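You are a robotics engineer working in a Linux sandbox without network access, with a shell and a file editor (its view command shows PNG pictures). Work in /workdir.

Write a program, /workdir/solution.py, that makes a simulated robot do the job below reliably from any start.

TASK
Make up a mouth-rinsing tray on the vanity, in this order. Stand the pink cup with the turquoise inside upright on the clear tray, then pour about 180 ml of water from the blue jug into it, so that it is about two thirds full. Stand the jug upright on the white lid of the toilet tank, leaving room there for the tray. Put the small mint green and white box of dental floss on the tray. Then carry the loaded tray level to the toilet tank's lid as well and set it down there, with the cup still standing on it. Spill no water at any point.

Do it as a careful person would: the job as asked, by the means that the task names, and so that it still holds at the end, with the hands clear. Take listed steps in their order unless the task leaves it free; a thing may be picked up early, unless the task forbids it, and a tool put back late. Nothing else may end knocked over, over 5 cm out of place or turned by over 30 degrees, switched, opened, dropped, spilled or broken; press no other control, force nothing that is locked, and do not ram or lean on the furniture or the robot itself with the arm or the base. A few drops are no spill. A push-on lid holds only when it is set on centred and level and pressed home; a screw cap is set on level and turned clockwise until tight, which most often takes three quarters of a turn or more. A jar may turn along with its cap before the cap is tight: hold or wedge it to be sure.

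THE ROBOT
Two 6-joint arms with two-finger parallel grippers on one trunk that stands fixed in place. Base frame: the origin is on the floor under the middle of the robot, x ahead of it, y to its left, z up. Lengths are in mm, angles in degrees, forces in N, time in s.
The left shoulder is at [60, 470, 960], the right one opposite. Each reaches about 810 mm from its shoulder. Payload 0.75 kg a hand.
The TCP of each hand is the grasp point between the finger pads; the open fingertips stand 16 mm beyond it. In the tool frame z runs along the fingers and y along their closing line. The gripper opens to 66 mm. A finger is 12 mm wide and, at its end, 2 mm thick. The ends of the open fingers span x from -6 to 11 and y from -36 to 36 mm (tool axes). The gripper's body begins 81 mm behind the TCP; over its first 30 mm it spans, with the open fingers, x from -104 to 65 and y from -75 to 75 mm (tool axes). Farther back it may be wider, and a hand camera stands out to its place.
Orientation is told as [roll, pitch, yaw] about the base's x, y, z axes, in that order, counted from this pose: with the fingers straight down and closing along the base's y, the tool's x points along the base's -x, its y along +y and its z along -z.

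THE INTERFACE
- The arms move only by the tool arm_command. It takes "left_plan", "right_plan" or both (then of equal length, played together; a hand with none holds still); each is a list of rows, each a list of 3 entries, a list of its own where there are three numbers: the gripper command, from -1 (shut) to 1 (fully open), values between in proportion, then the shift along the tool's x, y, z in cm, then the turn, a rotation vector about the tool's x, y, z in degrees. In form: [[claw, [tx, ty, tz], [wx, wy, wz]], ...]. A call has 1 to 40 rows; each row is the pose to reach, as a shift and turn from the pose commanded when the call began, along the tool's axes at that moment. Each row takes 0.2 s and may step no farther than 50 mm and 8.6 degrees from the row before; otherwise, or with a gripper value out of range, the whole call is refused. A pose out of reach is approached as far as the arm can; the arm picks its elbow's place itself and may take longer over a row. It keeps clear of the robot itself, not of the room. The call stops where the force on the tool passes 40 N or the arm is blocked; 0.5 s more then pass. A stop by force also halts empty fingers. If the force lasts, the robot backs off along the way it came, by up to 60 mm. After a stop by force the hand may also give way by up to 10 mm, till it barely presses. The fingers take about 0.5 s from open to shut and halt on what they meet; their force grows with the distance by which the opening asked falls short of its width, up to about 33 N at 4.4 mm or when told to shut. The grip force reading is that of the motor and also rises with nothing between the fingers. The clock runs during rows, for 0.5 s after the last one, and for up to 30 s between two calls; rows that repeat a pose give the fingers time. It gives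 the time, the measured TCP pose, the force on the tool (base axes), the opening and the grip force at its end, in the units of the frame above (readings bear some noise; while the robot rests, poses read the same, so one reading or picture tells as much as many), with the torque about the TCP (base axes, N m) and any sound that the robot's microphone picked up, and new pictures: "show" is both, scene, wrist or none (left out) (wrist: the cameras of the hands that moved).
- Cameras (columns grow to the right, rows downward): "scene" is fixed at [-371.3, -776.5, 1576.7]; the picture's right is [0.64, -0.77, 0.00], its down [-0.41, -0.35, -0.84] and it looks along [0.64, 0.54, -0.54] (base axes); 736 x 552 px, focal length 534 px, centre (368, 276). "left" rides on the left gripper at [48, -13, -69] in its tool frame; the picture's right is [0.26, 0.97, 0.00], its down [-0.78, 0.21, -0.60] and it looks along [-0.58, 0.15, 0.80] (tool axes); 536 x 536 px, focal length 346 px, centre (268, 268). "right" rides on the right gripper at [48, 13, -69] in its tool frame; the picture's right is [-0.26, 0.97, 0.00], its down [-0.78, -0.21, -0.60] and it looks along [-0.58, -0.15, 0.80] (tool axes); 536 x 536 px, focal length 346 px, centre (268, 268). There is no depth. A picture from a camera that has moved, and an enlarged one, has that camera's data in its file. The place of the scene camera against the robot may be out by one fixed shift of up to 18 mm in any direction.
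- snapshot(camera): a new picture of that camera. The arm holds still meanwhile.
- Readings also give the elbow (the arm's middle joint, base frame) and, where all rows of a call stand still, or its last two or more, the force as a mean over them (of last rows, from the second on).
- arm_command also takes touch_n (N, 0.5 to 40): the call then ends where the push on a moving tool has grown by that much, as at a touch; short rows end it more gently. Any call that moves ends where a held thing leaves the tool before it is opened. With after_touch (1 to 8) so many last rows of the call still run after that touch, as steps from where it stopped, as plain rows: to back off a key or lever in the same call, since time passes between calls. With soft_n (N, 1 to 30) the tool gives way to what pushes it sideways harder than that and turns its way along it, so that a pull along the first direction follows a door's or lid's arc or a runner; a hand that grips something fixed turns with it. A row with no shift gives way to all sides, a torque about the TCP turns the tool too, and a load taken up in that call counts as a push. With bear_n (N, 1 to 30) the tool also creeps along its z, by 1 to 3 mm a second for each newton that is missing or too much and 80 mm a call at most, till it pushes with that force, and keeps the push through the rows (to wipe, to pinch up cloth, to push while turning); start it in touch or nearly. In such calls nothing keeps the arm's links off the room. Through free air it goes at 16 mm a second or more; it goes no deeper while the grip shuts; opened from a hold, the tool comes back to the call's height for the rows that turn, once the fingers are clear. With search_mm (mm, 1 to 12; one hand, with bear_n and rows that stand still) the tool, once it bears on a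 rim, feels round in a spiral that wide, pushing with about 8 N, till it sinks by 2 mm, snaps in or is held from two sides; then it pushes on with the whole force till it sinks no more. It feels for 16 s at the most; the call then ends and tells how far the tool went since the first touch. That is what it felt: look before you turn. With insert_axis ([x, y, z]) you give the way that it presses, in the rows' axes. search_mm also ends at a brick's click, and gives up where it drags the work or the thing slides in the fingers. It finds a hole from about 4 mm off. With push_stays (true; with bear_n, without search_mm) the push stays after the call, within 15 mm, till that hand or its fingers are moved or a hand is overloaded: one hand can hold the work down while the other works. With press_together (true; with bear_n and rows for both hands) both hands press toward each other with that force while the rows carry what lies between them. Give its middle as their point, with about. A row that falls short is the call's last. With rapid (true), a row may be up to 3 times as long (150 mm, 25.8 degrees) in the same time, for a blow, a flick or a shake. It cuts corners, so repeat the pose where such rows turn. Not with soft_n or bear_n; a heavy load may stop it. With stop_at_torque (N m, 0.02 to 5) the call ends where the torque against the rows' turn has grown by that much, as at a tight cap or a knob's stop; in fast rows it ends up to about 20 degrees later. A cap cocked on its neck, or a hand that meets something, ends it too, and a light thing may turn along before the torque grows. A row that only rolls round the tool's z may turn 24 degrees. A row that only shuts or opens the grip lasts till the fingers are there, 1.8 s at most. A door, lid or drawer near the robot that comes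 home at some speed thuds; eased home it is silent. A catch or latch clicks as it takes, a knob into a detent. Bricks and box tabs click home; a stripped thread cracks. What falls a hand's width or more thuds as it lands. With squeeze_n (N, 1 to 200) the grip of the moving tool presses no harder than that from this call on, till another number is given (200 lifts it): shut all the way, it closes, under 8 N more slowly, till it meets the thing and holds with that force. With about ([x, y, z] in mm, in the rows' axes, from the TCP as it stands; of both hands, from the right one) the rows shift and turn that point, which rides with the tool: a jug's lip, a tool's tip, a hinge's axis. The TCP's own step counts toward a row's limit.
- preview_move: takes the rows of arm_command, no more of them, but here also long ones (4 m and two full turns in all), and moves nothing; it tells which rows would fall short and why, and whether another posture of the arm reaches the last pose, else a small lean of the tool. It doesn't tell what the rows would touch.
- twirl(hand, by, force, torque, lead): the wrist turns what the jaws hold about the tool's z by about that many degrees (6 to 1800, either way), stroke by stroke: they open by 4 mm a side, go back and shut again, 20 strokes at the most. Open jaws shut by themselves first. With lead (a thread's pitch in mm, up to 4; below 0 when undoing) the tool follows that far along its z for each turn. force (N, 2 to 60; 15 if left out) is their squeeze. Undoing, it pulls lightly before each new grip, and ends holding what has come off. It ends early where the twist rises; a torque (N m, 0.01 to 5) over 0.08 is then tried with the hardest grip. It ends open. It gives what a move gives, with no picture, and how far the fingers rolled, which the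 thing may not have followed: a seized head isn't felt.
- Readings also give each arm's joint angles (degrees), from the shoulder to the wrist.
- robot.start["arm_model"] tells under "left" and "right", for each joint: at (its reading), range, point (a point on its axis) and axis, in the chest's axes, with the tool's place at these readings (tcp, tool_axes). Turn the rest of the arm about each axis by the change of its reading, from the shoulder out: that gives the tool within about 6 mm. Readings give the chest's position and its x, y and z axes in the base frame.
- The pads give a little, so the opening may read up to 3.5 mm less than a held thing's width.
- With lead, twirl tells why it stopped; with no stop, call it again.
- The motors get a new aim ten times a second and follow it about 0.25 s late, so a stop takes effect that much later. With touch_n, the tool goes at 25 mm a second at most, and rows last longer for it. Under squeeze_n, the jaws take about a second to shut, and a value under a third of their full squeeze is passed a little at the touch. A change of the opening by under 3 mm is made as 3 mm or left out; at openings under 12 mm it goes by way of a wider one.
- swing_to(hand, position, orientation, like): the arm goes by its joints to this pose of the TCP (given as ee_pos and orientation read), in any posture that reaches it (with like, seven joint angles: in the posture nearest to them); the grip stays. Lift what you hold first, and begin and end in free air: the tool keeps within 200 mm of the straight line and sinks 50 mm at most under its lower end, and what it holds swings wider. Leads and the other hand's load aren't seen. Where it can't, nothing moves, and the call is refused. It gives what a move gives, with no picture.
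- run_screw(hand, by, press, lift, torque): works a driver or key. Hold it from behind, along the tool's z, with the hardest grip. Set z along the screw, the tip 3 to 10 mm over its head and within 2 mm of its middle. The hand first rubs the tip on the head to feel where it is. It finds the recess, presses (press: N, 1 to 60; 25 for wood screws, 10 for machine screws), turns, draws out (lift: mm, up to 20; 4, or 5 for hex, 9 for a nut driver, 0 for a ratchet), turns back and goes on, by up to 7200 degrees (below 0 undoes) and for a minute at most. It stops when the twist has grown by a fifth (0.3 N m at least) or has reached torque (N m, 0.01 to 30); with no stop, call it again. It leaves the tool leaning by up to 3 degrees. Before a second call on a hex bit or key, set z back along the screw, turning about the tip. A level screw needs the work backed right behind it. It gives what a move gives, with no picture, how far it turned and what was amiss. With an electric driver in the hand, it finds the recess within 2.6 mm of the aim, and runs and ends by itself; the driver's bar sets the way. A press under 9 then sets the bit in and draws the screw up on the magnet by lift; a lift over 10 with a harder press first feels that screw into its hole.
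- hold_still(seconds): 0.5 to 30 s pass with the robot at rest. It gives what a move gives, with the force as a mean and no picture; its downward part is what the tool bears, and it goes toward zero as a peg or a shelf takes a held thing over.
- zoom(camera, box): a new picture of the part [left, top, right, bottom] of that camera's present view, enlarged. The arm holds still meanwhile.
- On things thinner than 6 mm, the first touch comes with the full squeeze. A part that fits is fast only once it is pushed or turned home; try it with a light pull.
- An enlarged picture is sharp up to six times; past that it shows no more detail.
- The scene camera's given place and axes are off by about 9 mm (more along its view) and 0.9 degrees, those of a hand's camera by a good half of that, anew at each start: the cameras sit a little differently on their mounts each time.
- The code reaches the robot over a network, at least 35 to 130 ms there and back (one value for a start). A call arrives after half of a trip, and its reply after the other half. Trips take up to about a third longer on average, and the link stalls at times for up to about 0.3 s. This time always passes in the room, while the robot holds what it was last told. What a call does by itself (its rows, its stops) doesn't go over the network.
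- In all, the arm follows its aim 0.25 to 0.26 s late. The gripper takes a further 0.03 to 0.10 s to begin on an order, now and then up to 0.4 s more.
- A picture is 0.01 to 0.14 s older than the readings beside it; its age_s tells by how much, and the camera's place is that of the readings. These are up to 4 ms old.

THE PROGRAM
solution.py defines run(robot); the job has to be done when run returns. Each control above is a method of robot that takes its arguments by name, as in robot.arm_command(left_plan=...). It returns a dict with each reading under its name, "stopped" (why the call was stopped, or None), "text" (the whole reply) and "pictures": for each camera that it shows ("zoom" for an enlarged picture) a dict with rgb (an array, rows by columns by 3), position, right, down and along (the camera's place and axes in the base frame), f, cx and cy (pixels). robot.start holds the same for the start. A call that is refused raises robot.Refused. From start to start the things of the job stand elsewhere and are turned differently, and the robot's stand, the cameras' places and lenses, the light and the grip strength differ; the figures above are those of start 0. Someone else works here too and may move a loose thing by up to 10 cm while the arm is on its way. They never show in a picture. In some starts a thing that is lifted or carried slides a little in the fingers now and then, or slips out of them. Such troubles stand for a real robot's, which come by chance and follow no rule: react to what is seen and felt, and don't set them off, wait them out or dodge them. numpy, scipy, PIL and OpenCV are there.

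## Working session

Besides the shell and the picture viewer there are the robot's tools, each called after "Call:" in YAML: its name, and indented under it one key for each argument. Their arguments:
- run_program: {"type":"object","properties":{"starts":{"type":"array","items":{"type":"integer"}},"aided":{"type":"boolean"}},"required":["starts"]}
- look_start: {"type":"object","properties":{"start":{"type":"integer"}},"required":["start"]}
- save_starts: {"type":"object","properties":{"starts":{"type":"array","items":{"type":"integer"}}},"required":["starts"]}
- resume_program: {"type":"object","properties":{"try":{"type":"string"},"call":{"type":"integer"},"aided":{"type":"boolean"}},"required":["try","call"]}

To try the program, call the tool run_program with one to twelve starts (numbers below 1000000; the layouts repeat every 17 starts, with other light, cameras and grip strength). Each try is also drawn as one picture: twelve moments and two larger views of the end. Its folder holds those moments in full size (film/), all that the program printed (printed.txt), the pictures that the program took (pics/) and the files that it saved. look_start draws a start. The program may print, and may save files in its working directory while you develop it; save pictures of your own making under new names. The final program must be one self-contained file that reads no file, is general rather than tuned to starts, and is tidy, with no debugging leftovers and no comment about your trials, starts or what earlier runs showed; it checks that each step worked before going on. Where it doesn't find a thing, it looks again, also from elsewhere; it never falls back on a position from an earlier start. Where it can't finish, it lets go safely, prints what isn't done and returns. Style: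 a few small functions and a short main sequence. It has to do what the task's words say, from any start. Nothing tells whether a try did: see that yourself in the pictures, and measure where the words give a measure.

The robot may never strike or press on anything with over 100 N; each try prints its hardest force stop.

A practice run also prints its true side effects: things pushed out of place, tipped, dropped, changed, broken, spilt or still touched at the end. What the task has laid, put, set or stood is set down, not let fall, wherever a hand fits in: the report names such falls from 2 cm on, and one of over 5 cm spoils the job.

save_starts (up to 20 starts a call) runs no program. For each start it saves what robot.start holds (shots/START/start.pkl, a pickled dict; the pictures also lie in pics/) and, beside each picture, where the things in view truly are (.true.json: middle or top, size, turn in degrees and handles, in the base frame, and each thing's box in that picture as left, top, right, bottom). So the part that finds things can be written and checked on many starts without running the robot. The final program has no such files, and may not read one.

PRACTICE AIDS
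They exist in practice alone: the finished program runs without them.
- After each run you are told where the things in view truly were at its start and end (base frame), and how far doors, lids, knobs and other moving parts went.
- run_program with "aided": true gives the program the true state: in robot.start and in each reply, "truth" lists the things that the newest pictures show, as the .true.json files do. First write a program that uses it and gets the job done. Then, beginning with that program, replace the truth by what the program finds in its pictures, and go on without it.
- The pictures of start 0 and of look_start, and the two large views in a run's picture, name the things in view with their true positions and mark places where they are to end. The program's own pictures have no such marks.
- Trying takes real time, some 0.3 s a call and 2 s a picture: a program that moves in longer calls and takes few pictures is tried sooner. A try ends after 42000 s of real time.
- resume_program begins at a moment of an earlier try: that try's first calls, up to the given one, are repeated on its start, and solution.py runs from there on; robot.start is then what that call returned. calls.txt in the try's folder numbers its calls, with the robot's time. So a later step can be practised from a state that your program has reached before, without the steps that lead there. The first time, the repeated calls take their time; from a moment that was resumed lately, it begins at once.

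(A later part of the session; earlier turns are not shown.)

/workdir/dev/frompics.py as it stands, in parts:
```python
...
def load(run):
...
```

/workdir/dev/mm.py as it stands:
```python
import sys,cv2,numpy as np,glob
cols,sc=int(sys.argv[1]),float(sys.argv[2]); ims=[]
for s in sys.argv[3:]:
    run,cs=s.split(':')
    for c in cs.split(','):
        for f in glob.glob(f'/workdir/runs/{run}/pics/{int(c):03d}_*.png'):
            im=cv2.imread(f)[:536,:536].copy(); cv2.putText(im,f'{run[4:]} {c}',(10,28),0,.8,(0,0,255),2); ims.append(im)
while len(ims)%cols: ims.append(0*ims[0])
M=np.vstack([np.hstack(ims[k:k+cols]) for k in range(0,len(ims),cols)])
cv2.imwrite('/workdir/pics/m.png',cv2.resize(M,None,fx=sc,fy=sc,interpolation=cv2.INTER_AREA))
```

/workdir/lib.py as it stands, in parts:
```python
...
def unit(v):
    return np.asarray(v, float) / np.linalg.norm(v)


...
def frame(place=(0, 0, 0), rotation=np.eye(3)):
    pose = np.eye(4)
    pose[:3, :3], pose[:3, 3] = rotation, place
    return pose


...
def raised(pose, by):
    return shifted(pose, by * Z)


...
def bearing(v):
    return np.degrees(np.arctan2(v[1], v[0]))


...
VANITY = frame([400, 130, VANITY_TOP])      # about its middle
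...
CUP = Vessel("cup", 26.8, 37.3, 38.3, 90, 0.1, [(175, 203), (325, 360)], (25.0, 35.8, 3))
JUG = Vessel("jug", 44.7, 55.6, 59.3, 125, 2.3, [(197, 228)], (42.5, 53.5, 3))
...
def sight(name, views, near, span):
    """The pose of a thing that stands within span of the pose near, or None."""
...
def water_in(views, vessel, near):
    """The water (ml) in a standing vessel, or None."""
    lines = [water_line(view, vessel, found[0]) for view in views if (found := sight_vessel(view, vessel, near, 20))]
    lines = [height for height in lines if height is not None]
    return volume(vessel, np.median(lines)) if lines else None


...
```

View /workdir/pics/m.png

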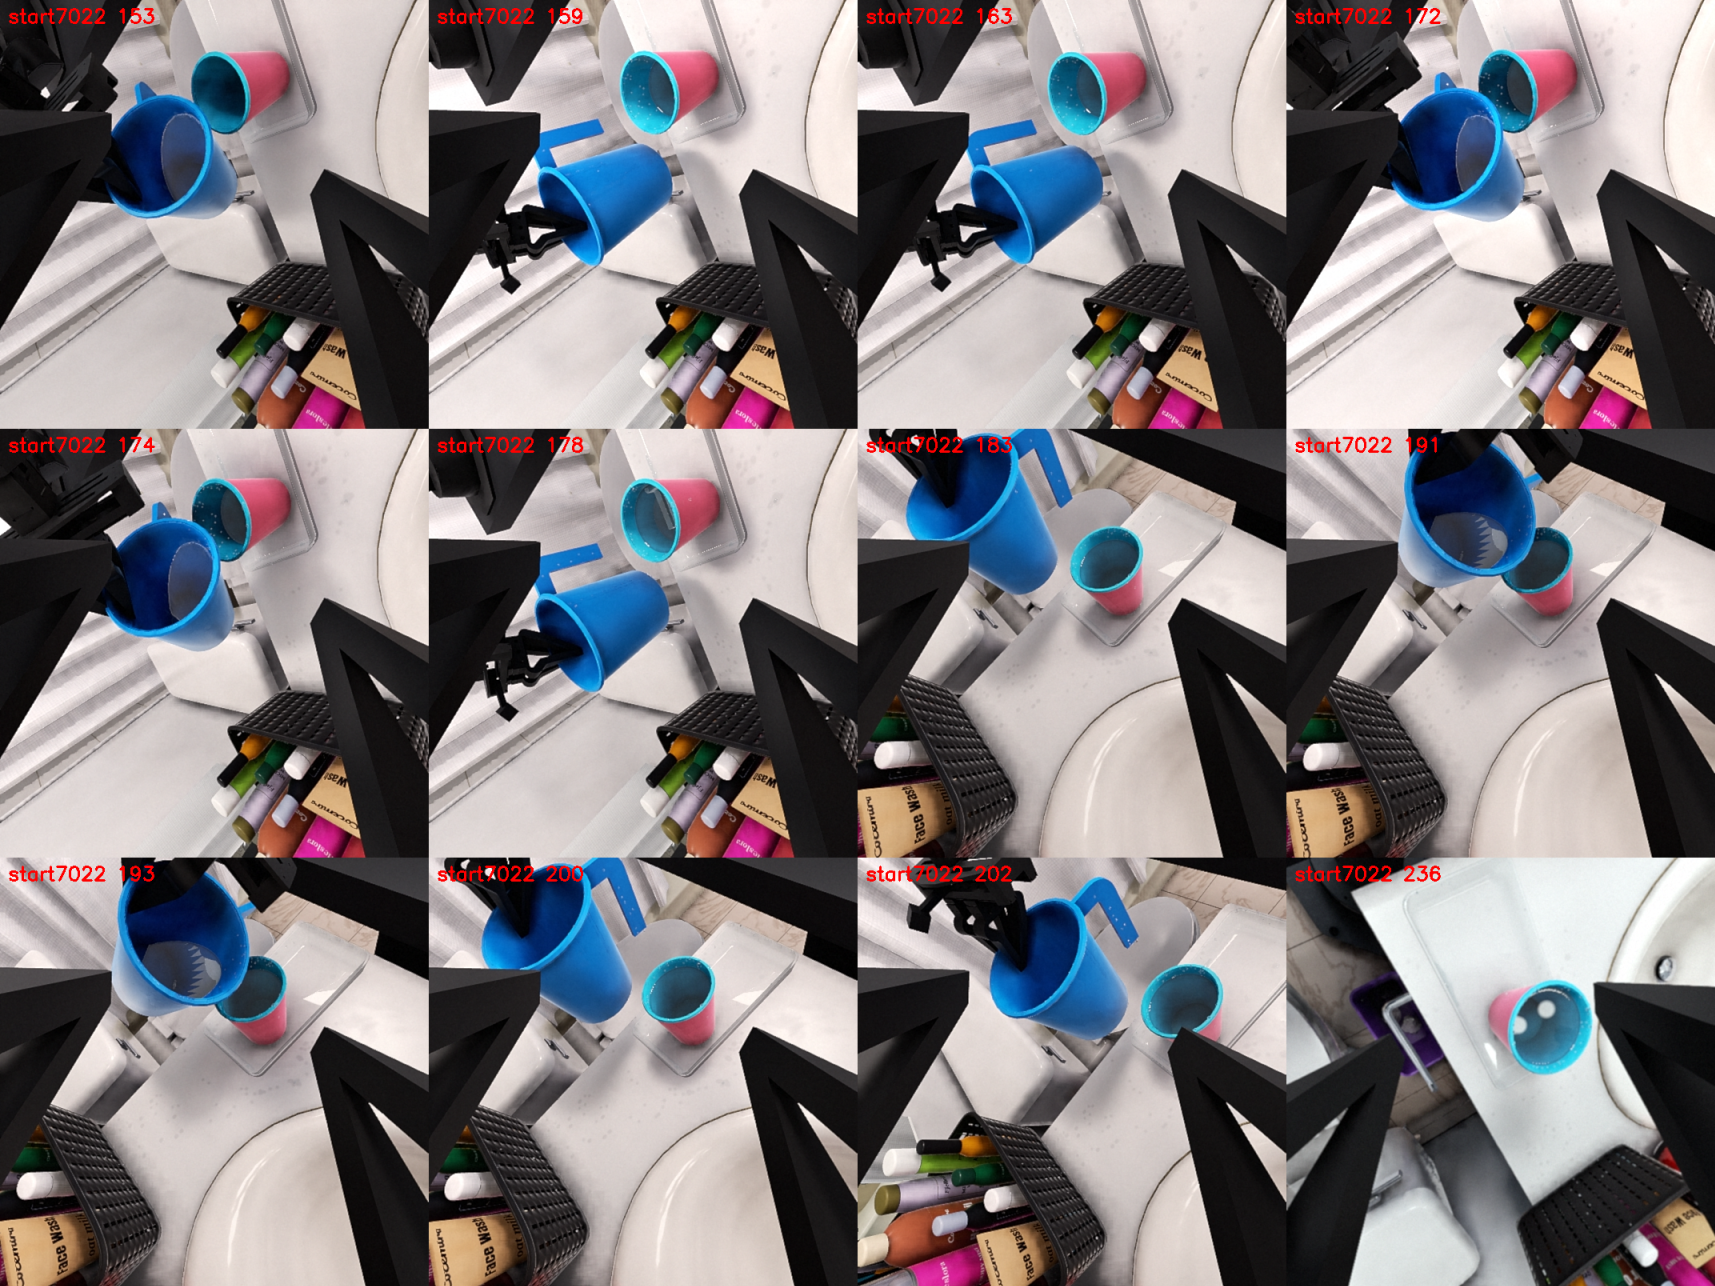

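```bash
cd /workdir; cat src/b_arm.py src/e_plan.py; cat dev/frompics.py
```

```text
# ---------------------------------------------------------------- the arms

# The elbow is kept well bent: a straight arm reads its own friction as a great force, and stops.
JOINT_RANGE = np.array([[-170, 170], [-95, 68], [40, 156], [-170, 170], [12, 123], [-170, 170]])
STRETCHED = 58.0
FRICTION = np.array([0.1, 0.15, 0.25, 0.05, 0.1, 0.0])  # how far each joint trails its command
FLANGE = np.array([[0, 0, 1.0], [0, 1, 0], [-1, 0, 0]])
DOWN = np.diag([-1.0, 1, -1])
# Expected size of an arm's errors: joint zeros, place and lean of its foot, place and turn of its camera.
ERROR_SIZE = np.array([1, 1, 1, 2.5, 2.5, 3, 6, 6, 8, 0.4, 0.4, 6, 6, 6, 0.5, 0.5, 0.5])
OPEN = 66.0


class Arm:
    """One arm: its kinematics with their calibrated errors, and its motions."""

    def __init__(self, robot, side):
        self.robot, self.side, self.reading = robot, side, robot.start
        self.sign = 1 if side == "right" else -1
        self.shoulder = np.array([60.0, -470 * self.sign, 960])
        along = unit([-0.5767, -0.1528 * self.sign, 0.8025])
        self.mount = frame([48, 13 * self.sign, -69], axes(along, np.array([-0.256 * self.sign, 0.9667, 0])))
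        self.errors = np.zeros(len(ERROR_SIZE))
        self.aim = self.read_pose()         # the pose last commanded
        self.goal = self.joints()           # the joint angles last asked for
        self.way = np.zeros(6)              # which way each joint last went
        self.sag = np.zeros(6)              # how far the joints have been found to give
        self.drag = 0.0                     # and the shoulder to lag as it rises
        self.opening = OPEN
        self.hold = None                    # what the fingers hold, and how
        self.heard_fall = False

    def forward(self, q):
        s = self.sign
        upper = turn(s * q[0] * Z) @ turn(q[1] * Y)
        fore = upper @ turn((q[2] - 90) * Y)
        hand = fore @ turn(s * q[3] * X) @ turn(q[4] * Y) @ turn(s * q[5] * X)
        return frame(self.shoulder + upper @ [60, 0, 300] + 300 * fore[:, 0] + 200 * hand[:, 0], hand @ FLANGE)

    def backward(self, pose):
        """Joint angles for a pose or an array of poses; out of reach, the elbow comes out beyond its range."""
        x, y, z = np.moveaxis(pose[..., :3, 3] - 200 * pose[..., :3, 2] - self.shoulder, -1, 0)
        upper, crook = np.hypot(60, 300), np.arctan2(60, 300)
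        span = np.clip(np.sqrt(x * x + y * y + z * z), 10, upper + 299.9)
        swing, lift = np.arctan2(y, x), np.arctan2(np.hypot(x, y), z) - crook
        lift = lift - np.arccos((upper ** 2 + span ** 2 - 300 ** 2) / (2 * upper * span))
        elbow = np.pi + crook - np.arccos((upper ** 2 + 300 ** 2 - span ** 2) / (600 * upper))
        fore = Rotation.from_euler("ZY", np.stack([swing, lift + elbow - np.pi / 2], -1)).as_matrix()
        m = np.swapaxes(fore, -1, -2) @ pose[..., :3, :3] @ FLANGE.T
        q = np.stack([swing, lift, elbow, np.arctan2(m[..., 1, 0], -m[..., 2, 0]),
                      np.arccos(np.clip(m[..., 0, 0], -1, 1)), np.arctan2(m[..., 0, 1], m[..., 0, 2])], -1)
        return np.degrees(q) * [self.sign, 1, 1, self.sign, 1, self.sign]

    def foot(self, errors):
        return frame(self.shoulder + errors[6:9], turn([*errors[9:11], 0])) @ frame(-self.shoulder)

    def lens(self, errors=None):
        """The camera in the tool's frame."""
        errors = self.errors if errors is None else errors
        return frame(self.mount[:3, 3] + errors[11:14], turn(errors[14:]) @ self.mount[:3, :3])

    def pose_at(self, q, errors=None):
        errors = self.errors if errors is None else errors
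        return self.foot(errors) @ self.forward(q + errors[:6])

    def joints_for(self, pose):
        return self.backward(inverse(self.foot(self.errors)) @ pose) - self.errors[:6]

    def leeway(self, pose):
        """By how many degrees the most strained joint is within its range at this pose."""
        q = self.joints_for(pose)
        return np.minimum(q - JOINT_RANGE[:, 0], JOINT_RANGE[:, 1] - q).min(-1)

    def read_pose(self):
        rotation = Rotation.from_euler("xyz", self.reading[self.side + "_orientation"], degrees=True)
        return frame(self.reading[self.side + "_ee_pos"], rotation.as_matrix() @ DOWN)

    def joints(self):
        return self.backward(self.read_pose())

    def pose(self):
        return self.pose_at(self.joints())

    def goal_pose(self):
        return self.pose_at(self.goal)

    def width(self):
        return self.reading[self.side + "_width"]

    def send(self, aims, **options):
        """Play commanded poses as rows, in as many calls as it takes."""
        for first in range(0, len(aims), 40):
            steps = [inverse(self.aim) @ aim for aim in aims[first:first + 40]]
            rows = [[2 * self.opening / OPEN - 1, (s[:3, 3] / 10).tolist(), turn_vector(s[:3, :3]).tolist()]
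                    for s in steps]
            self.reading = self.robot.arm_command(**{self.side + "_plan": rows}, **options)
            self.aim = aims[first + len(rows) - 1]
            self.heard_fall |= "thud" in self.reading["text"]
            if self.reading["stopped"] or "out of reach" in self.reading["text"]:
                self.aim, self.goal, self.drag = self.read_pose(), self.joints(), 0.0
                raise Trouble(f"the {self.side} arm was stopped: {self.reading['stopped'] or 'out of reach'}")

    def follow(self, path, retries=2):
        """Go through a list of joint angles, with sag and friction made up for."""
        aims = [self.aim]
        for q in path:
            self.way = np.clip(self.way + 6 * (q - self.goal), -1, 1)
            if q[2] < STRETCHED:
                self.way[1:3] = self.way[1 + abs(q - self.goal)[1:3].argmax()]
            self.goal = q
            lead = self.sag + FRICTION * self.way
            lead[1] -= (1 - self.way[1]) / 2 * (1.2 + 1.1 * np.sin(np.radians(q[1])) + self.drag)
            aims += line(aims[-1], self.forward(q + lead), 48, 8.4)
        try:
            self.send(aims[1:])
        except Trouble as trouble:
            if not (retries and self.goal[2] < STRETCHED and "force" in str(trouble)):
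                raise
            print('phantom stop', self.goal.round())
            self.follow(path[cdist(path, [self.goal]).argmin():], retries - 1)

    def bent(self, q, shoulder, elbow=0.0, swing=0.0, slew=0.0):
        """The pose that a posture comes to as the arm bends and slews, while the hand only swings about the upright."""
        rotation = turn((swing + self.sign * slew) * Z) @ self.pose_at(q)[:3, :3]
        wrist = apply(self.pose_at(q + [slew, shoulder, elbow, 0, 0, 0]), -200 * Z)
        return frame(wrist + 200 * rotation[:, 2], rotation)

    def in_turns(self, path):
        """The path with shoulder and elbow taking turns, by a higher way, where a stretched arm draws in or out.

        Moving against each other there, they would read their friction as a force that stops the arm.
        """
        def strained(row):
            return row[1][2] < STRETCHED and np.prod((row[1] - row[0])[1:3]) < -2e-3

        def lifted(q, shoulder):
            return self.joints_for(self.bent(q, shoulder - q[1]))

        def ramp(a, b):
            return np.linspace(a, b, 1 + int(np.ceil(abs(b - a))))[1:]

        rows = []
        for is_strained, pairs in itertools.groupby(zip([self.goal, *path], path), strained):
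            starts, ends = zip(*pairs)
            first, last, top = starts[0], ends[-1], min(starts[0][1], ends[-1][1])
            if is_strained:
                ends = ([lifted(first, angle) for angle in ramp(first[1], top)] + [lifted(q, top) for q in ends]
                        + [lifted(last, angle) for angle in ramp(top, last[1])])
            rows += ends
        return rows

    def move(self, *poses, step=25, swing=5):
        """Go along straight lines through the poses, starting and ending gently."""
        corners = [self.goal_pose(), *poses]
        fine = [p for a, b in zip(corners, corners[1:]) for p in line(a, b, step / 8, swing / 8)]
        self.follow(self.in_turns(self.joints_for(np.array(fine)[eased(len(fine))])))

    def miss(self):
        return self.pose()[:3, 3] - self.goal_pose()[:3, 3]

    def learn(self):
        """Take note of how far the joints, moving freely, have stayed off their goal."""
        miss = self.goal - self.joints()
        if self.way[1] < 0:
            self.drag, miss[1] = np.clip(self.drag - miss[1], -1.5, 3 * (self.goal[2] > STRETCHED)), 0
        self.sag = np.clip(self.sag + 0.9 * miss, -3, 3)

    def settle(self, within=2.0):
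        """Take out what the soft joints have left of the way to the goal."""
        for _ in range(5):
            miss = self.goal - self.joints()
            if np.linalg.norm(self.miss()) < within and abs(miss).max() < 0.6 or self.goal[2] < STRETCHED:
                break
            self.learn()
            self.way[:3] = np.where(abs(miss) > 0.12, np.sign(miss), self.way)[:3]
            self.follow([self.goal])

    def relax(self):
        """Stop pushing and lifting: the goal becomes the pose that the arm has got to."""
        self.goal, self.way, self.sag, self.drag = self.joints(), np.zeros(6), np.zeros(6), 0.0
        self.follow([self.goal])

    def grip(self, opening, squeeze=200):
        """Set the fingers and return the width that they came to."""
        self.opening = opening
        self.send([self.aim] * 5, squeeze_n=squeeze)
        return self.width()

    def look(self):
        picture = self.robot.snapshot(camera=self.side)["pictures"][self.side]
        return View(picture, self.pose() @ self.lens(), self.joints())


def eased(count):
    """Indices into count fine steps, up to eight at a time, with a slow start and end."""
    done, pace, indices = 0, 0, []
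    while done < count:
        pace = int(min(pace + 2, 8, max(1, 1.5 * np.sqrt(count - done)), count - done))
        done += pace
        indices.append(done - 1)
    return indices
# ---------------------------------------------------------------- keeping clear

SHAPES = {      # upright prisms in each thing's own frame: middle, height, half length and width, rounding
    "stand": [((-200, 0), 835, (378, 640), 0), ((60, 470), 1000, (0, 0), 75), ((60, -470), 1000, (0, 0), 75)],
    "tank": [((0, 0), 0, (111, 260), 0),                # the tank's lid and, as seen from there,
             ((-170, 820), 60, (300, 480), 0)],         # the vanity,
    "room": [((140, 820), 180, (203, 480), 0),          # the basket and the taps,
             ((155, 820), 310, (203, 480), 0),          # the bottles,
             ((-140, 1200), 310, (310, 110), 0),        # the caddy,
             ((320, 0), 3000, (200, 2000), 0),          # the wall,
             ((0, -500), 3000, (700, 215), 0)],         # and the shower curtain
    "cup": [((0, 0), 90, (0, 0), 38.3)],
    "jug": [((0, 0), 125, (0, 0), 59)],
    "handle": [((77, 0), 125, (20, 9), 0)],
    "floss": [((0, 0), 48, (21, 9), 0)],
    "tray": [((0, s * 50), 28, (100, 3), 0) for s in (-1, 1)] + [((s * 97, 0), 28, (3, 52), 0) for s in (-1, 1)],
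}
TWINS = {"jug": "handle", "tank": "room"}       # shapes that share a pose


def finger_points(opening, depths=range(0, 76, 15)):
    return np.array([[2.5 + a * (5.5 + 0.33 * d), b * (opening / 2 + out), 17 - d] for d in depths
                     for a in (-1, 0, 1) for b in (-1, 1) for out in (0.08 * d, 2 + 0.33 * d)])


FINGERS_SHUT = finger_points(0)
HAND_BODY = np.array([*itertools.product((-35, 0, 35), range(-75, 76, 25), (-81, -110)),
                      *itertools.product((-104, -70), (-28, 0, 28), (-81, -140)),
                      *itertools.product((40, 65), (-22, 0, 22), (-62, -85)),
                      *itertools.product((-40, 40), (-40, 40), (-160, -230))], float)


def hand_points(pose, opening=OPEN):
    return apply(pose, np.vstack([FINGERS_SHUT + np.sign(FINGERS_SHUT) * Y * opening / 2, HAND_BODY]))


def arm_points(arm, pose):
    q = arm.joints_for(pose)
    elbow = arm.shoulder + turn(arm.sign * q[0] * Z) @ turn(q[1] * Y) @ [60, 0, 300]
    forearm = np.linspace(apply(pose, [0, 0, -200]), elbow, 6)
    return np.vstack([hand_points(pose), *(forearm + 40 * way for way in (X, Y, Z, -X, -Y, -Z))])


class Room:
    """The two arms, and the poses of the things that they must keep clear of."""

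    def __init__(self, robot):
        self.left, self.right = Arm(robot, "left"), Arm(robot, "right")
        self.at = {"stand": frame()}
        self.note("tank", frame([690, -480, TANK_TOP]))     # a rough place to keep clear of and to look at
        self.reserved = np.zeros((0, 3))        # points that the other arm and its load are yet to pass
        self.water = {"cup": 0.0}               # ml, or None while it is not known
        self.calibrated = False
        self.unseen = ["tank", "tray", "floss"]

    def note(self, name, pose):
        self.at[name] = self.at[TWINS.get(name, name)] = pose

    def other(self, arm):
        return self.right if arm is self.left else self.left

    def clearance(self, points, ignore=()):
        gaps = []
        for name in self.at.keys() - set(ignore):
            local = apply(inverse(self.at[name]), points)
            for middle, height, half, radius in SHAPES[name]:
                beyond = abs(local[:, :2] - middle) - half
                sideways = np.hypot(*np.maximum(beyond, 0).T) + np.minimum(beyond.max(1), 0) - radius
                gaps.append(np.maximum(sideways, local[:, 2] - height).min())
        return min(gaps, default=np.inf)

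    def others_points(self, arm):
        """Points of the other arm and its load."""
        other = self.other(arm)
        load = [apply(other.goal_pose() @ inverse(other.hold.grip), other.hold.load.points)] if other.hold else []
        return np.vstack([arm_points(other, other.goal_pose()), self.reserved, *load])

    def space(self, arm, pose):
        """How far the empty hand at this pose is from everything, the other arm included."""
        between = cdist(arm_points(arm, pose), self.others_points(arm)).min()
        return min(self.clearance(hand_points(pose, arm.opening)), between - 30)


def joint_path(arm, start, end):
    """Joint angles on a straight line from start to end, in rows of a moderate pace."""
    probe = [arm.forward(start + t * (end - start)) for t in np.linspace(0, 1, 12)]
    count = 12 * max(len(line(a, b, 4, 0.8)) for a, b in zip(probe, probe[1:]))
    return [start + (end - start) * (i + 1) / count for i in eased(count)]


def travel(arm, room, pose):
    """Take the empty hand to a pose through free air, by a higher way where the direct one is not clear."""
    here = arm.goal_pose()
    need = min(25, *(room.space(arm, p) - 2 for p in (here, pose)))
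    home = np.array([arm.sign * bearing(pose[:3, 3] + here[:3, 3] - 2 * arm.shoulder), -12, 85, 0, 95, 0])
    exits, entries = ([[]] + [[arm.joints_for(p)] for p in (raised(end, 50), backed(end, 60), raised(end, 110))
                              if arm.leeway(p) > -2] for end in (here, pose))
    for middle, first, last in itertools.product(([], [home]), exits, entries):
        stops = [arm.goal, *first, *middle, *last, arm.joints_for(pose)]
        path = arm.in_turns([q for a, b in zip(stops, stops[1:]) for q in joint_path(arm, a, b)])
        if all(room.space(arm, arm.pose_at(q)) >= need for q in path):
            arm.sag, arm.drag = np.zeros(6), 0.0
            return arm.follow(path)
    raise Trouble(f"no clear way for the {arm.side} arm")


def park(arm, room):
    """Take the hand out of the way, if it is empty."""
    pose = frame([300, -430 * arm.sign, 1080], DOWN)
    if not arm.hold and apart(pose, arm.goal_pose()) > 5:
        travel(arm, room, pose)


# ---------------------------------------------------------------- looking

LOOKS = {       # what to have in the picture, from how many places, at which elevations and distances
    "cup": (CUP.points, 2, (50, 62), (240,)),
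    "jug": (np.vstack([JUG.points, ring(95, 100)[::4]]), 3, (45, 56), (300,)),
    "floss": (grid(110, 110, 40), 2, (60, 75), (230,)),
    "tray": (grid(230, 150, 28), 2, (70, 88), (240, 280)),
    "tank": (grid(260, 560, 0), 3, (55, 75), (420, 480)),
}
SEARCH = [frame([x, y, VANITY_TOP]) for x, y in ((335, -10), (300, 200), (530, 0), (300, 380), (450, 200))]


def in_sight(arm, pose, points, blockers):
    """The share of the points that the hand's camera has in its picture, behind neither a finger nor a blocker."""
    eye, local = arm.lens()[:3, 3], apply(inverse(pose), points)
    seen = apply(inverse(arm.lens()), local)
    share = (np.copysign(OPEN / 2, local[:, 1] - eye[1]) - eye[1]) / (local[:, 1] - eye[1] + 1e-9)
    passes = eye + share[:, None] * (local - eye)
    hidden = (passes[:, 2] < 22) & (passes[:, 0] < 14 + 0.6 * (17 - passes[:, 2]))
    blockers, far = apply(inverse(pose), blockers) - eye, np.linalg.norm(local - eye, axis=1, keepdims=True)
    along = (local - eye) / far @ blockers.T
    hidden |= ((np.sum(blockers ** 2, axis=1) - along ** 2 < 14 ** 2) & (along > 0) & (along < far)).any(1)
    return np.mean((abs(seen[:, :2]).max(1) < 0.73 * seen[:, 2]) & ~hidden)


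def outlooks(arm, room, target, bearings, elevations, distances):
    """Free poses within reach that have the target in the open part of the hand camera's picture."""
    lens = arm.lens()
    gaze = axes(lens[:3, :3] @ [0, -0.3, 1], X)
    rolls = np.array([spun(roll) @ frame(rotation=gaze.T) @ frame(-lens[:3, 3]) for roll in range(0, 360, 20)])
    for b, e, distance in itertools.product(bearings, elevations, distances):
        away = np.cos(np.radians(e)) * heading(b) + np.sin(np.radians(e)) * Z
        poses = frame(target + distance * away, axes(-away, heading(b + 90))) @ rolls
        q = abs(arm.joints_for(poses))
        for pose in poses[(arm.leeway(poses) > 5) & (q[:, 3] < 85) & (q[:, 5] < 135)]:
            if room.space(arm, pose) > 35:
                yield pose


def survey(arm, room, points, count, elevations, distances, bearings=range(0, 360, 30)):
    """Pictures that show the points well, from postures that differ as much as can be."""
    poses = list(outlooks(arm, room, points.mean(0), bearings, elevations, distances))
    if not poses:
        return []
    other = room.other(arm)
    blockers = arm_points(other, other.goal_pose())
    shares = np.array([in_sight(arm, pose, points, blockers) for pose in poses])
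    poses = np.array(poses)[shares >= shares.max() - 0.05 * count]
    postures = arm.joints_for(poses)
    chosen, weighted = [abs(postures - arm.goal).max(1).argmin()], postures * [1, 1.5, 1, 1, 1.5, 0.4]
    while len(chosen) < count:
        chosen.append(cdist(weighted, weighted[chosen]).min(1).argmax())
    views = []
    while chosen:
        nearest = min(chosen, key=lambda i: abs(postures[i] - arm.goal).max())
        chosen.remove(nearest)
        travel(arm, room, poses[nearest])
        views.append(arm.look())
    return views


def find(arm, room, name):
    """Look for a thing where it was last seen, then elsewhere, and note its pose. Returns the views of it."""
    park(room.other(arm), room)
    points, count, elevations, distances = LOOKS[name]
    places = [room.at[name]] * 2 + SEARCH if name in room.at else SEARCH[name == "floss":] + SEARCH[:1]
    for tries in range(len(places)):
        near = places.pop(0)
        views = survey(arm, room, apply(near, points), count + (tries > 0), elevations, distances)
        if views and (pose := sight(name, views, near, 170)) is not None:
            room.note(name, pose)
            if apart(pose, near) < 70:
                return views
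            places.insert(0, pose)
    raise Trouble(f"the {name} is not to be seen")


def get_bearings(room):
    """Calibrate both arms on the cup and the jug, wherever these stand."""
    arms = room.left, room.right
    views = {arm.side: [arm.look()] for arm in arms}
    for _ in range(4):
        for vessel in (CUP, JUG):
            if found := [f for view in views["left"] + views["right"] if (f := sight_vessel(view, vessel))]:
                room.note(vessel.name, upright(found[-1][0], VANITY_TOP))
        points = np.vstack([apply(room.at[name], vessel.points) if name in room.at else apply(VANITY, grid(400, 500, 0))
                            for name, vessel in VESSELS.items()])
        for arm in arms:
            park(room.other(arm), room)
            views[arm.side] = survey(arm, room, points, 6, (45, 60, 75, 88), (250, 330))
        misfit = calibrate(arms, views)
        print('misfit', misfit)
        if misfit < 5:
            break
    else:
        raise Trouble("the pictures of the cup and the jug do not agree")
    for name in ("cup", "jug", "floss"):
        if (pose := sight(name, views["left"] + views["right"], VANITY, 370)) is not None:
            room.note(name, pose)
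    room.calibrated = True


def look_around(room):
    while room.unseen:
        find(room.left if room.unseen[0] == "floss" else room.right, room, room.unseen[0])
        room.unseen.pop(0)
from off import *
import json,glob
lib.print=lambda *a,**k:None
def cam(p): return frame(p['position'],np.c_[p['right'],p['down'],p['along']])
def load(run):
    st=pickle.load(open(f"/workdir/shots/{run.split('start')[1]}/start.pkl",'rb'))
    room=Room(types.SimpleNamespace(start=st)); A={'left':room.left,'right':room.right}
    M={s:inverse(a.read_pose())@cam(st['pictures'][s]) for s,a in A.items()}; V={}
    for f in sorted(glob.glob(f'/workdir/runs/{run}/pics/*t.png')):
        n,s=f.split('/')[-1][:-4].split('_'); n=int(n)
        if n==0: continue
        p=json.load(open(f[:-3]+'json')); p['rgb']=cv2.imread(f)[...,::-1]; a=A[s]; q=a.backward(cam(p)@inverse(M[s]))
        V[n]=View(p,a.pose_at(q)@a.lens(),q); V[n].side=s
    N=sorted(V); print('misfit',calibrate((room.left,room.right),{'left':[V[n] for n in N[2:8]],'right':[V[n] for n in N[8:14]]}))
    for v in V.values(): v.camera=A[v.side].pose_at(v.joints)@A[v.side].lens()
    return room,V
def free_jug(v,near,spanz=(20,200)):
    best=None
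    for z in range(*spanz,15):
        f=sight_vessel(v,JUG,frame([*near,VANITY_TOP+z]),120,(30,30,30,12,12,.01))
        if f:
            p,_,s=fit_outline(v,vessel_paint(v,JUG),JUG.parts,f[0],(30,30,30,12,12,.01))
            if best is None or s>best[1]: best=p,s
    return best
```

```bash
cd /workdir/dev; cat off.py; cat > t_7022.py <<'E'
from frompics import *
room,V=load('049_start7022')
lib.print=lambda *a,**k: print('   ',*a)
c=sight('cup',[V[143]],raised(VANITY,4),370)
for n in (143,159,163,165,167,169,172,174,178,183,185,187,189,200,202,236,239):
    print(n, V[n].camera[:3,3].round(), 'elev', np.degrees(np.arcsin(unit(V[n].camera[:3,3]-c[:3,3]-90*Z)[2])).round(), water_in([V[n]],CUP,c))
for n in sorted(V):
    if n<131:
        j=sight('jug',[V[n]],VANITY,370)
        if j is not None: print(n,'jug',water_in([V[n]],JUG,j))
E
python3 t_7022.py; sed -n '108,150p' ../runs/049_start7022/calls.txt | tr '\n' ';'
```

```text
import sys,pickle,time,types; sys.path.insert(0,'/workdir')
import lib; from lib import *
np.set_printoptions(linewidth=200,suppress=True,precision=2)
def log(run): return pickle.load(open(f'/workdir/runs/{run}/log.pkl','rb'))
def mkarms(L):
    rb=types.SimpleNamespace(start=L[0][2]); return [Arm(rb,'left'),Arm(rb,'right')]
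def mkview(arm,r):
    arm.reading=r; return View(r['pictures'][arm.side],arm.pose()@arm.lens(),arm.joints())
def truth(r): return {t['name']:t for t in r['truth'] if 'centre' in t or t['name']=='toilet tank lid'}
def allviews(run,errors=None):
    L=log(run); arms=dict(zip(('left','right'),mkarms(L)))
    if errors is not None: arms['left'].errors,arms['right'].errors=errors
    for i,(n,k,r) in enumerate(L):
        if 'left_orientation' in r:
            for a in arms.values(): a.reading=r
        for cam,p in r.get('pictures',{}).items():
            side=k['camera'] if cam=='zoom' else cam
            if side in arms: a=arms[side]; yield i,side,cam,View(p,a.pose()@a.lens(),a.joints())
misfit 2.880904921144643
    level cup 34.25 0.002 0.002
143 [ 389.  200. 1085.] elev 44.0 None
    level cup 52.75 0.147 0.011
159 [ 391.  198. 1085.] elev 45.0 123.8123102146623
    level cup 52.5 0.148 0.012
163 [ 391.  199. 1084.] elev 45.0 123.04956384823207
    level cup 52.5 0.148 0.015
165 [ 391.  199. 1085.] elev 45.0 123.04956384823207
    level cup 52.5 0.15 0.01
167 [ 391.  198. 1085.] elev 45.0 123.04956384823207
    level cup 53.75 0.15 0.021
169 [ 392.  198. 1085.] elev 45.0 126.87852396581923
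    level cup 54.25 0.15 0.024
172 [ 392.  197. 1085.] elev 45.0 128.42078910016718
    level cup 53.5 0.15 0.019
174 [ 392.  197. 1085.] elev 45.0 126.10968324414202
    level cup 46.5 0.111 0.109
178 [ 392.  197. 1085.] elev 45.0 105.19609006178146
    level cup 74.25 0.119 0.022
183 [ 437.  153. 1115.] elev 53.0 195.26088022583167
    level cup 74.25 0.112 0.024
185 [ 437.  153. 1115.] elev 53.0 195.26088022583167
    level cup 75.0 0.133 0.034
187 [ 437.  153. 1115.] elev 53.0 197.96820799820705
    level cup 74.75 0.124 0.053
189 [ 437.  153. 1115.] elev 53.0 197.06411079906084
    level cup 79.0 0.092 0.022
200 [ 437.  152. 1114.] elev 53.0 212.66009960931734
    level cup 78.75 0.098 0.019
202 [ 417.  122. 1138.] elev 61.0 211.72931377404103
    level cup 79.5 0.074 0.047
236 [ 274. -103. 1071.] elev 57.0 214.52671569335584
    level cup 79.75 0.085 0.015
239 [ 241.   30. 1072.] elev 57.0 215.46254898319043
    level jug 57.75 0.141 0.012
1 jug 348.1692842436742
    level jug 58.0 0.134 0.016
6 jug 349.9375393063857
    level jug 117.5 0.008 0.008
8 jug None
    level jug 89.5 0.001 0.001
11 jug None
    level jug 71.0 0.009 0.003
16 jug None
    level jug 119.0 0.0 0.0
18 jug None
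    level jug 74.0 0.003 0.0
21 jug None
    level jug 58.75 0.123 0.028
25 jug 355.25239539602296
    level jug 63.25 0.022 0.006
28 jug None
    level jug 58.25 0.075 0.019
31 jug 351.7074756512502
    level jug 83.0 0.011 0.006
36 jug None
    level jug 113.25 0.03 0.027
38 jug None
    level jug 58.25 0.103 0.011
41 jug 351.7074756512502
    level jug 58.0 0.15 0.005
79 jug 349.9375393063857
    level jug 58.25 0.15 0.005
106 jug 351.7074756512502
    level jug 59.0 0.132 0.013
112 jug 357.0273804002233
    level jug 59.25 0.149 0.025
116 jug 358.80404989516137
    level jug 58.25 0.149 0.028
118 jug 351.7074756512502
108 342.7 s arm_command;109 347.9 s arm_command;110 348.0 s snapshot;111 353.3 s arm_command;112 357.7 s arm_command;113 362.0 s arm_command;114 362.1 s snapshot;115 362.9 s arm_command;116 362.9 s snapshot;117 367.5 s arm_command;118 367.5 s snapshot;119 370.4 s arm_command;120 370.5 s snapshot;121 372.8 s arm_command;122 372.9 s snapshot;123 374.2 s arm_command;124 374.3 s snapshot;125 375.6 s arm_command;126 376.3 s arm_command;127 380.5 s arm_command;128 385.3 s arm_command;129 385.3 s snapshot;130 389.4 s arm_command;131 390.6 s arm_command;132 395.0 s arm_command;133 395.1 s snapshot;134 395.9 s arm_command;135 396.0 s snapshot;136 401.1 s arm_command;137 401.1 s snapshot;138 404.2 s arm_command;139 404.3 s snapshot;140 407.1 s arm_command;141 407.1 s snapshot;142 409.3 s arm_command;143 409.4 s snapshot;144 410.5 s arm_command;145 412.9 s arm_command;146 418.2 s arm_command;147 418.2 s snapshot;148 422.3 s arm_command;149 425.7 s arm_command;150 430.4 s arm_command;
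```

```bash
cd /workdir; ls runs/049_start7021/pics | grep png | tr '\n' ' '; python3 dev/mm.py 5 0.65 049_start7021:54,58,70,74,80,83,86,89,91,93,95,98,101,105,109,113,117,121,125,128,132,135
```

```text
000_left.png 000_right.png 000_scene.png 001_left.png 002_right.png 006_left.png 009_left.png 011_left.png 016_left.png 018_left.png 021_left.png 025_right.png 028_right.png 031_right.png 036_right.png 038_right.png 041_right.png 045_right.png 047_right.png 051_right.png 054_right.png 058_right.png 063_left.png 066_left.png 070_left.png 073_left.png 079_right.png 082_right.png 084_right.png 101_right.png 105_right.png 109_left.png 113_left.png 115_left.png 118_left.png 121_right.png 125_right.png 127_right.png 132_left.png 135_left.png 141_right.png 143_right.png 160_left.png 163_left.png 167_right.png 170_right.png 172_right.png 176_right.png 178_right.png 181_right.png 184_right.png 189_left.png 196_left.png 201_left.png 203_left.png 205_left.png 207_left.png 209_left.png 211_left.png 221_left.png 223_left.png 239_right.png 242_right.png 244_right.png 248_left.png 251_left.png 257_right.png 260_right.png 275_left.png 278_left.png 283_right.png 286_right.png 288_right.png 292_right.png 294_right.png 297_right.png 309_right.png 313_right.png 316_left.png 319_left.png 321_left.png 325_left.png 328_right.png 331_right.png 333_right.png 335_right.png 339_right.png 341_right.png 344_right.png 346_right.png 349_right.png 359_left.png 362_left.png 376_right.png 379_right.png 382_right.png 385_right.png 
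```

View /workdir/pics/m.png

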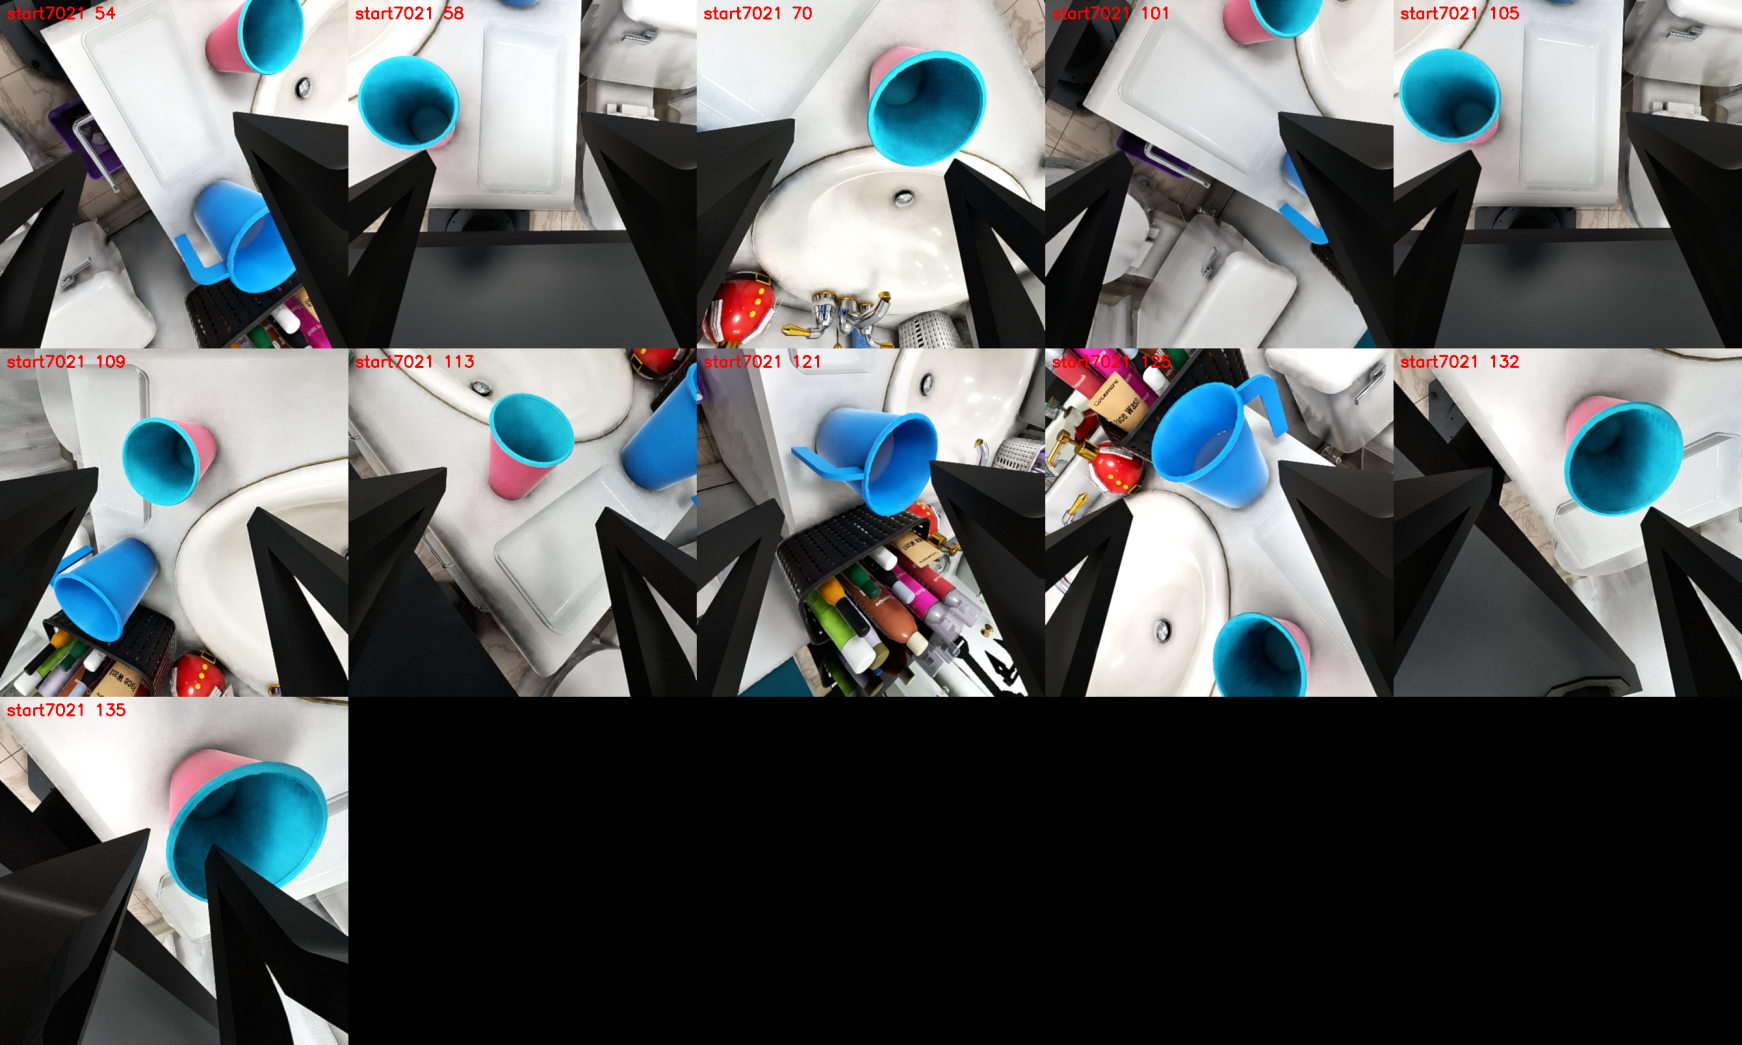

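```bash
cd /workdir; python3 dev/mm.py 4 0.8 049_start7021:79,82,84,141,143,294,297,309,313,316,359,362; cd dev; cat > t_7021.py <<'E'
from frompics import *
room,V=load('049_start7021')
lib.print=lambda *a,**k: print('   ',*a)
near=frame([335,-10,780])
for g in ((54,58),(79,),(79,82),(82,84),(79,82,84),(101,105),(141,143),(167,170),(288,292),(309,313),(341,344)):
    p=sight('tray',[V[n] for n in g],near,170); print(g,None if p is None else (p[:2,3],bearing(p[:,0])))
    if g==(54,58): near=p
E
python3 t_7021.py; sed -n '55,90p' ../runs/049_start7021/calls.txt | tr '\n' ';'
```

```text
misfit 2.027348851231181
    tray score 0.41966220964558026
(54, 58) (array([331.8 , -17.99]), np.float64(0.8000000000000003))
    tray score 0.096852439585669
(79,) None
    tray score 0.09193622967289623
(79, 82) None
    tray score 0.10149920971814413
(82, 84) None
    tray score 0.10142397562156028
(79, 82, 84) None
    tray score 0.425333028704704
(101, 105) (array([331.8 , -17.99]), np.float64(0.4000000000000003))
    tray score 0.29614215096859403
(141, 143) (array([331.8 , -17.99]), np.float64(0.0))
    tray score 0.21660236125034338
(167, 170) (array([331.8 , -17.99]), np.float64(0.8000000000000003))
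    tray score 0.33735578511628217
(288, 292) (array([331.8 , -17.99]), np.float64(0.0))
    tray score 0.26302014104761556
(309, 313) (array([333.54, -15.26]), np.float64(-2.399999999999999))
    tray score 0.3042155282922983
(341, 344) (array([333.14, -15.27]), np.float64(-2.399999999999999))
55 178.1 s snapshot;56 180.3 s arm_command;57 182.7 s arm_command;58 185.3 s arm_command;59 190.9 s arm_command;60 190.9 s snapshot;61 194.0 s arm_command;62 194.0 s snapshot;63 196.1 s arm_command;64 196.1 s snapshot;65 198.6 s arm_command;66 200.4 s arm_command;67 201.8 s arm_command;68 203.1 s arm_command;69 204.3 s arm_command;70 205.5 s arm_command;71 206.6 s arm_command;72 207.8 s arm_command;73 208.6 s arm_command;74 210.3 s arm_command;75 212.9 s arm_command;76 214.7 s arm_command;77 219.9 s arm_command;78 224.2 s arm_command;79 224.2 s snapshot;80 232.9 s arm_command;81 235.7 s arm_command;82 235.8 s snapshot;83 245.3 s arm_command;84 249.1 s arm_command;85 249.2 s snapshot;86 257.9 s arm_command;87 258.6 s arm_command;88 258.7 s snapshot;89 263.7 s arm_command;90 263.8 s snapshot;
```

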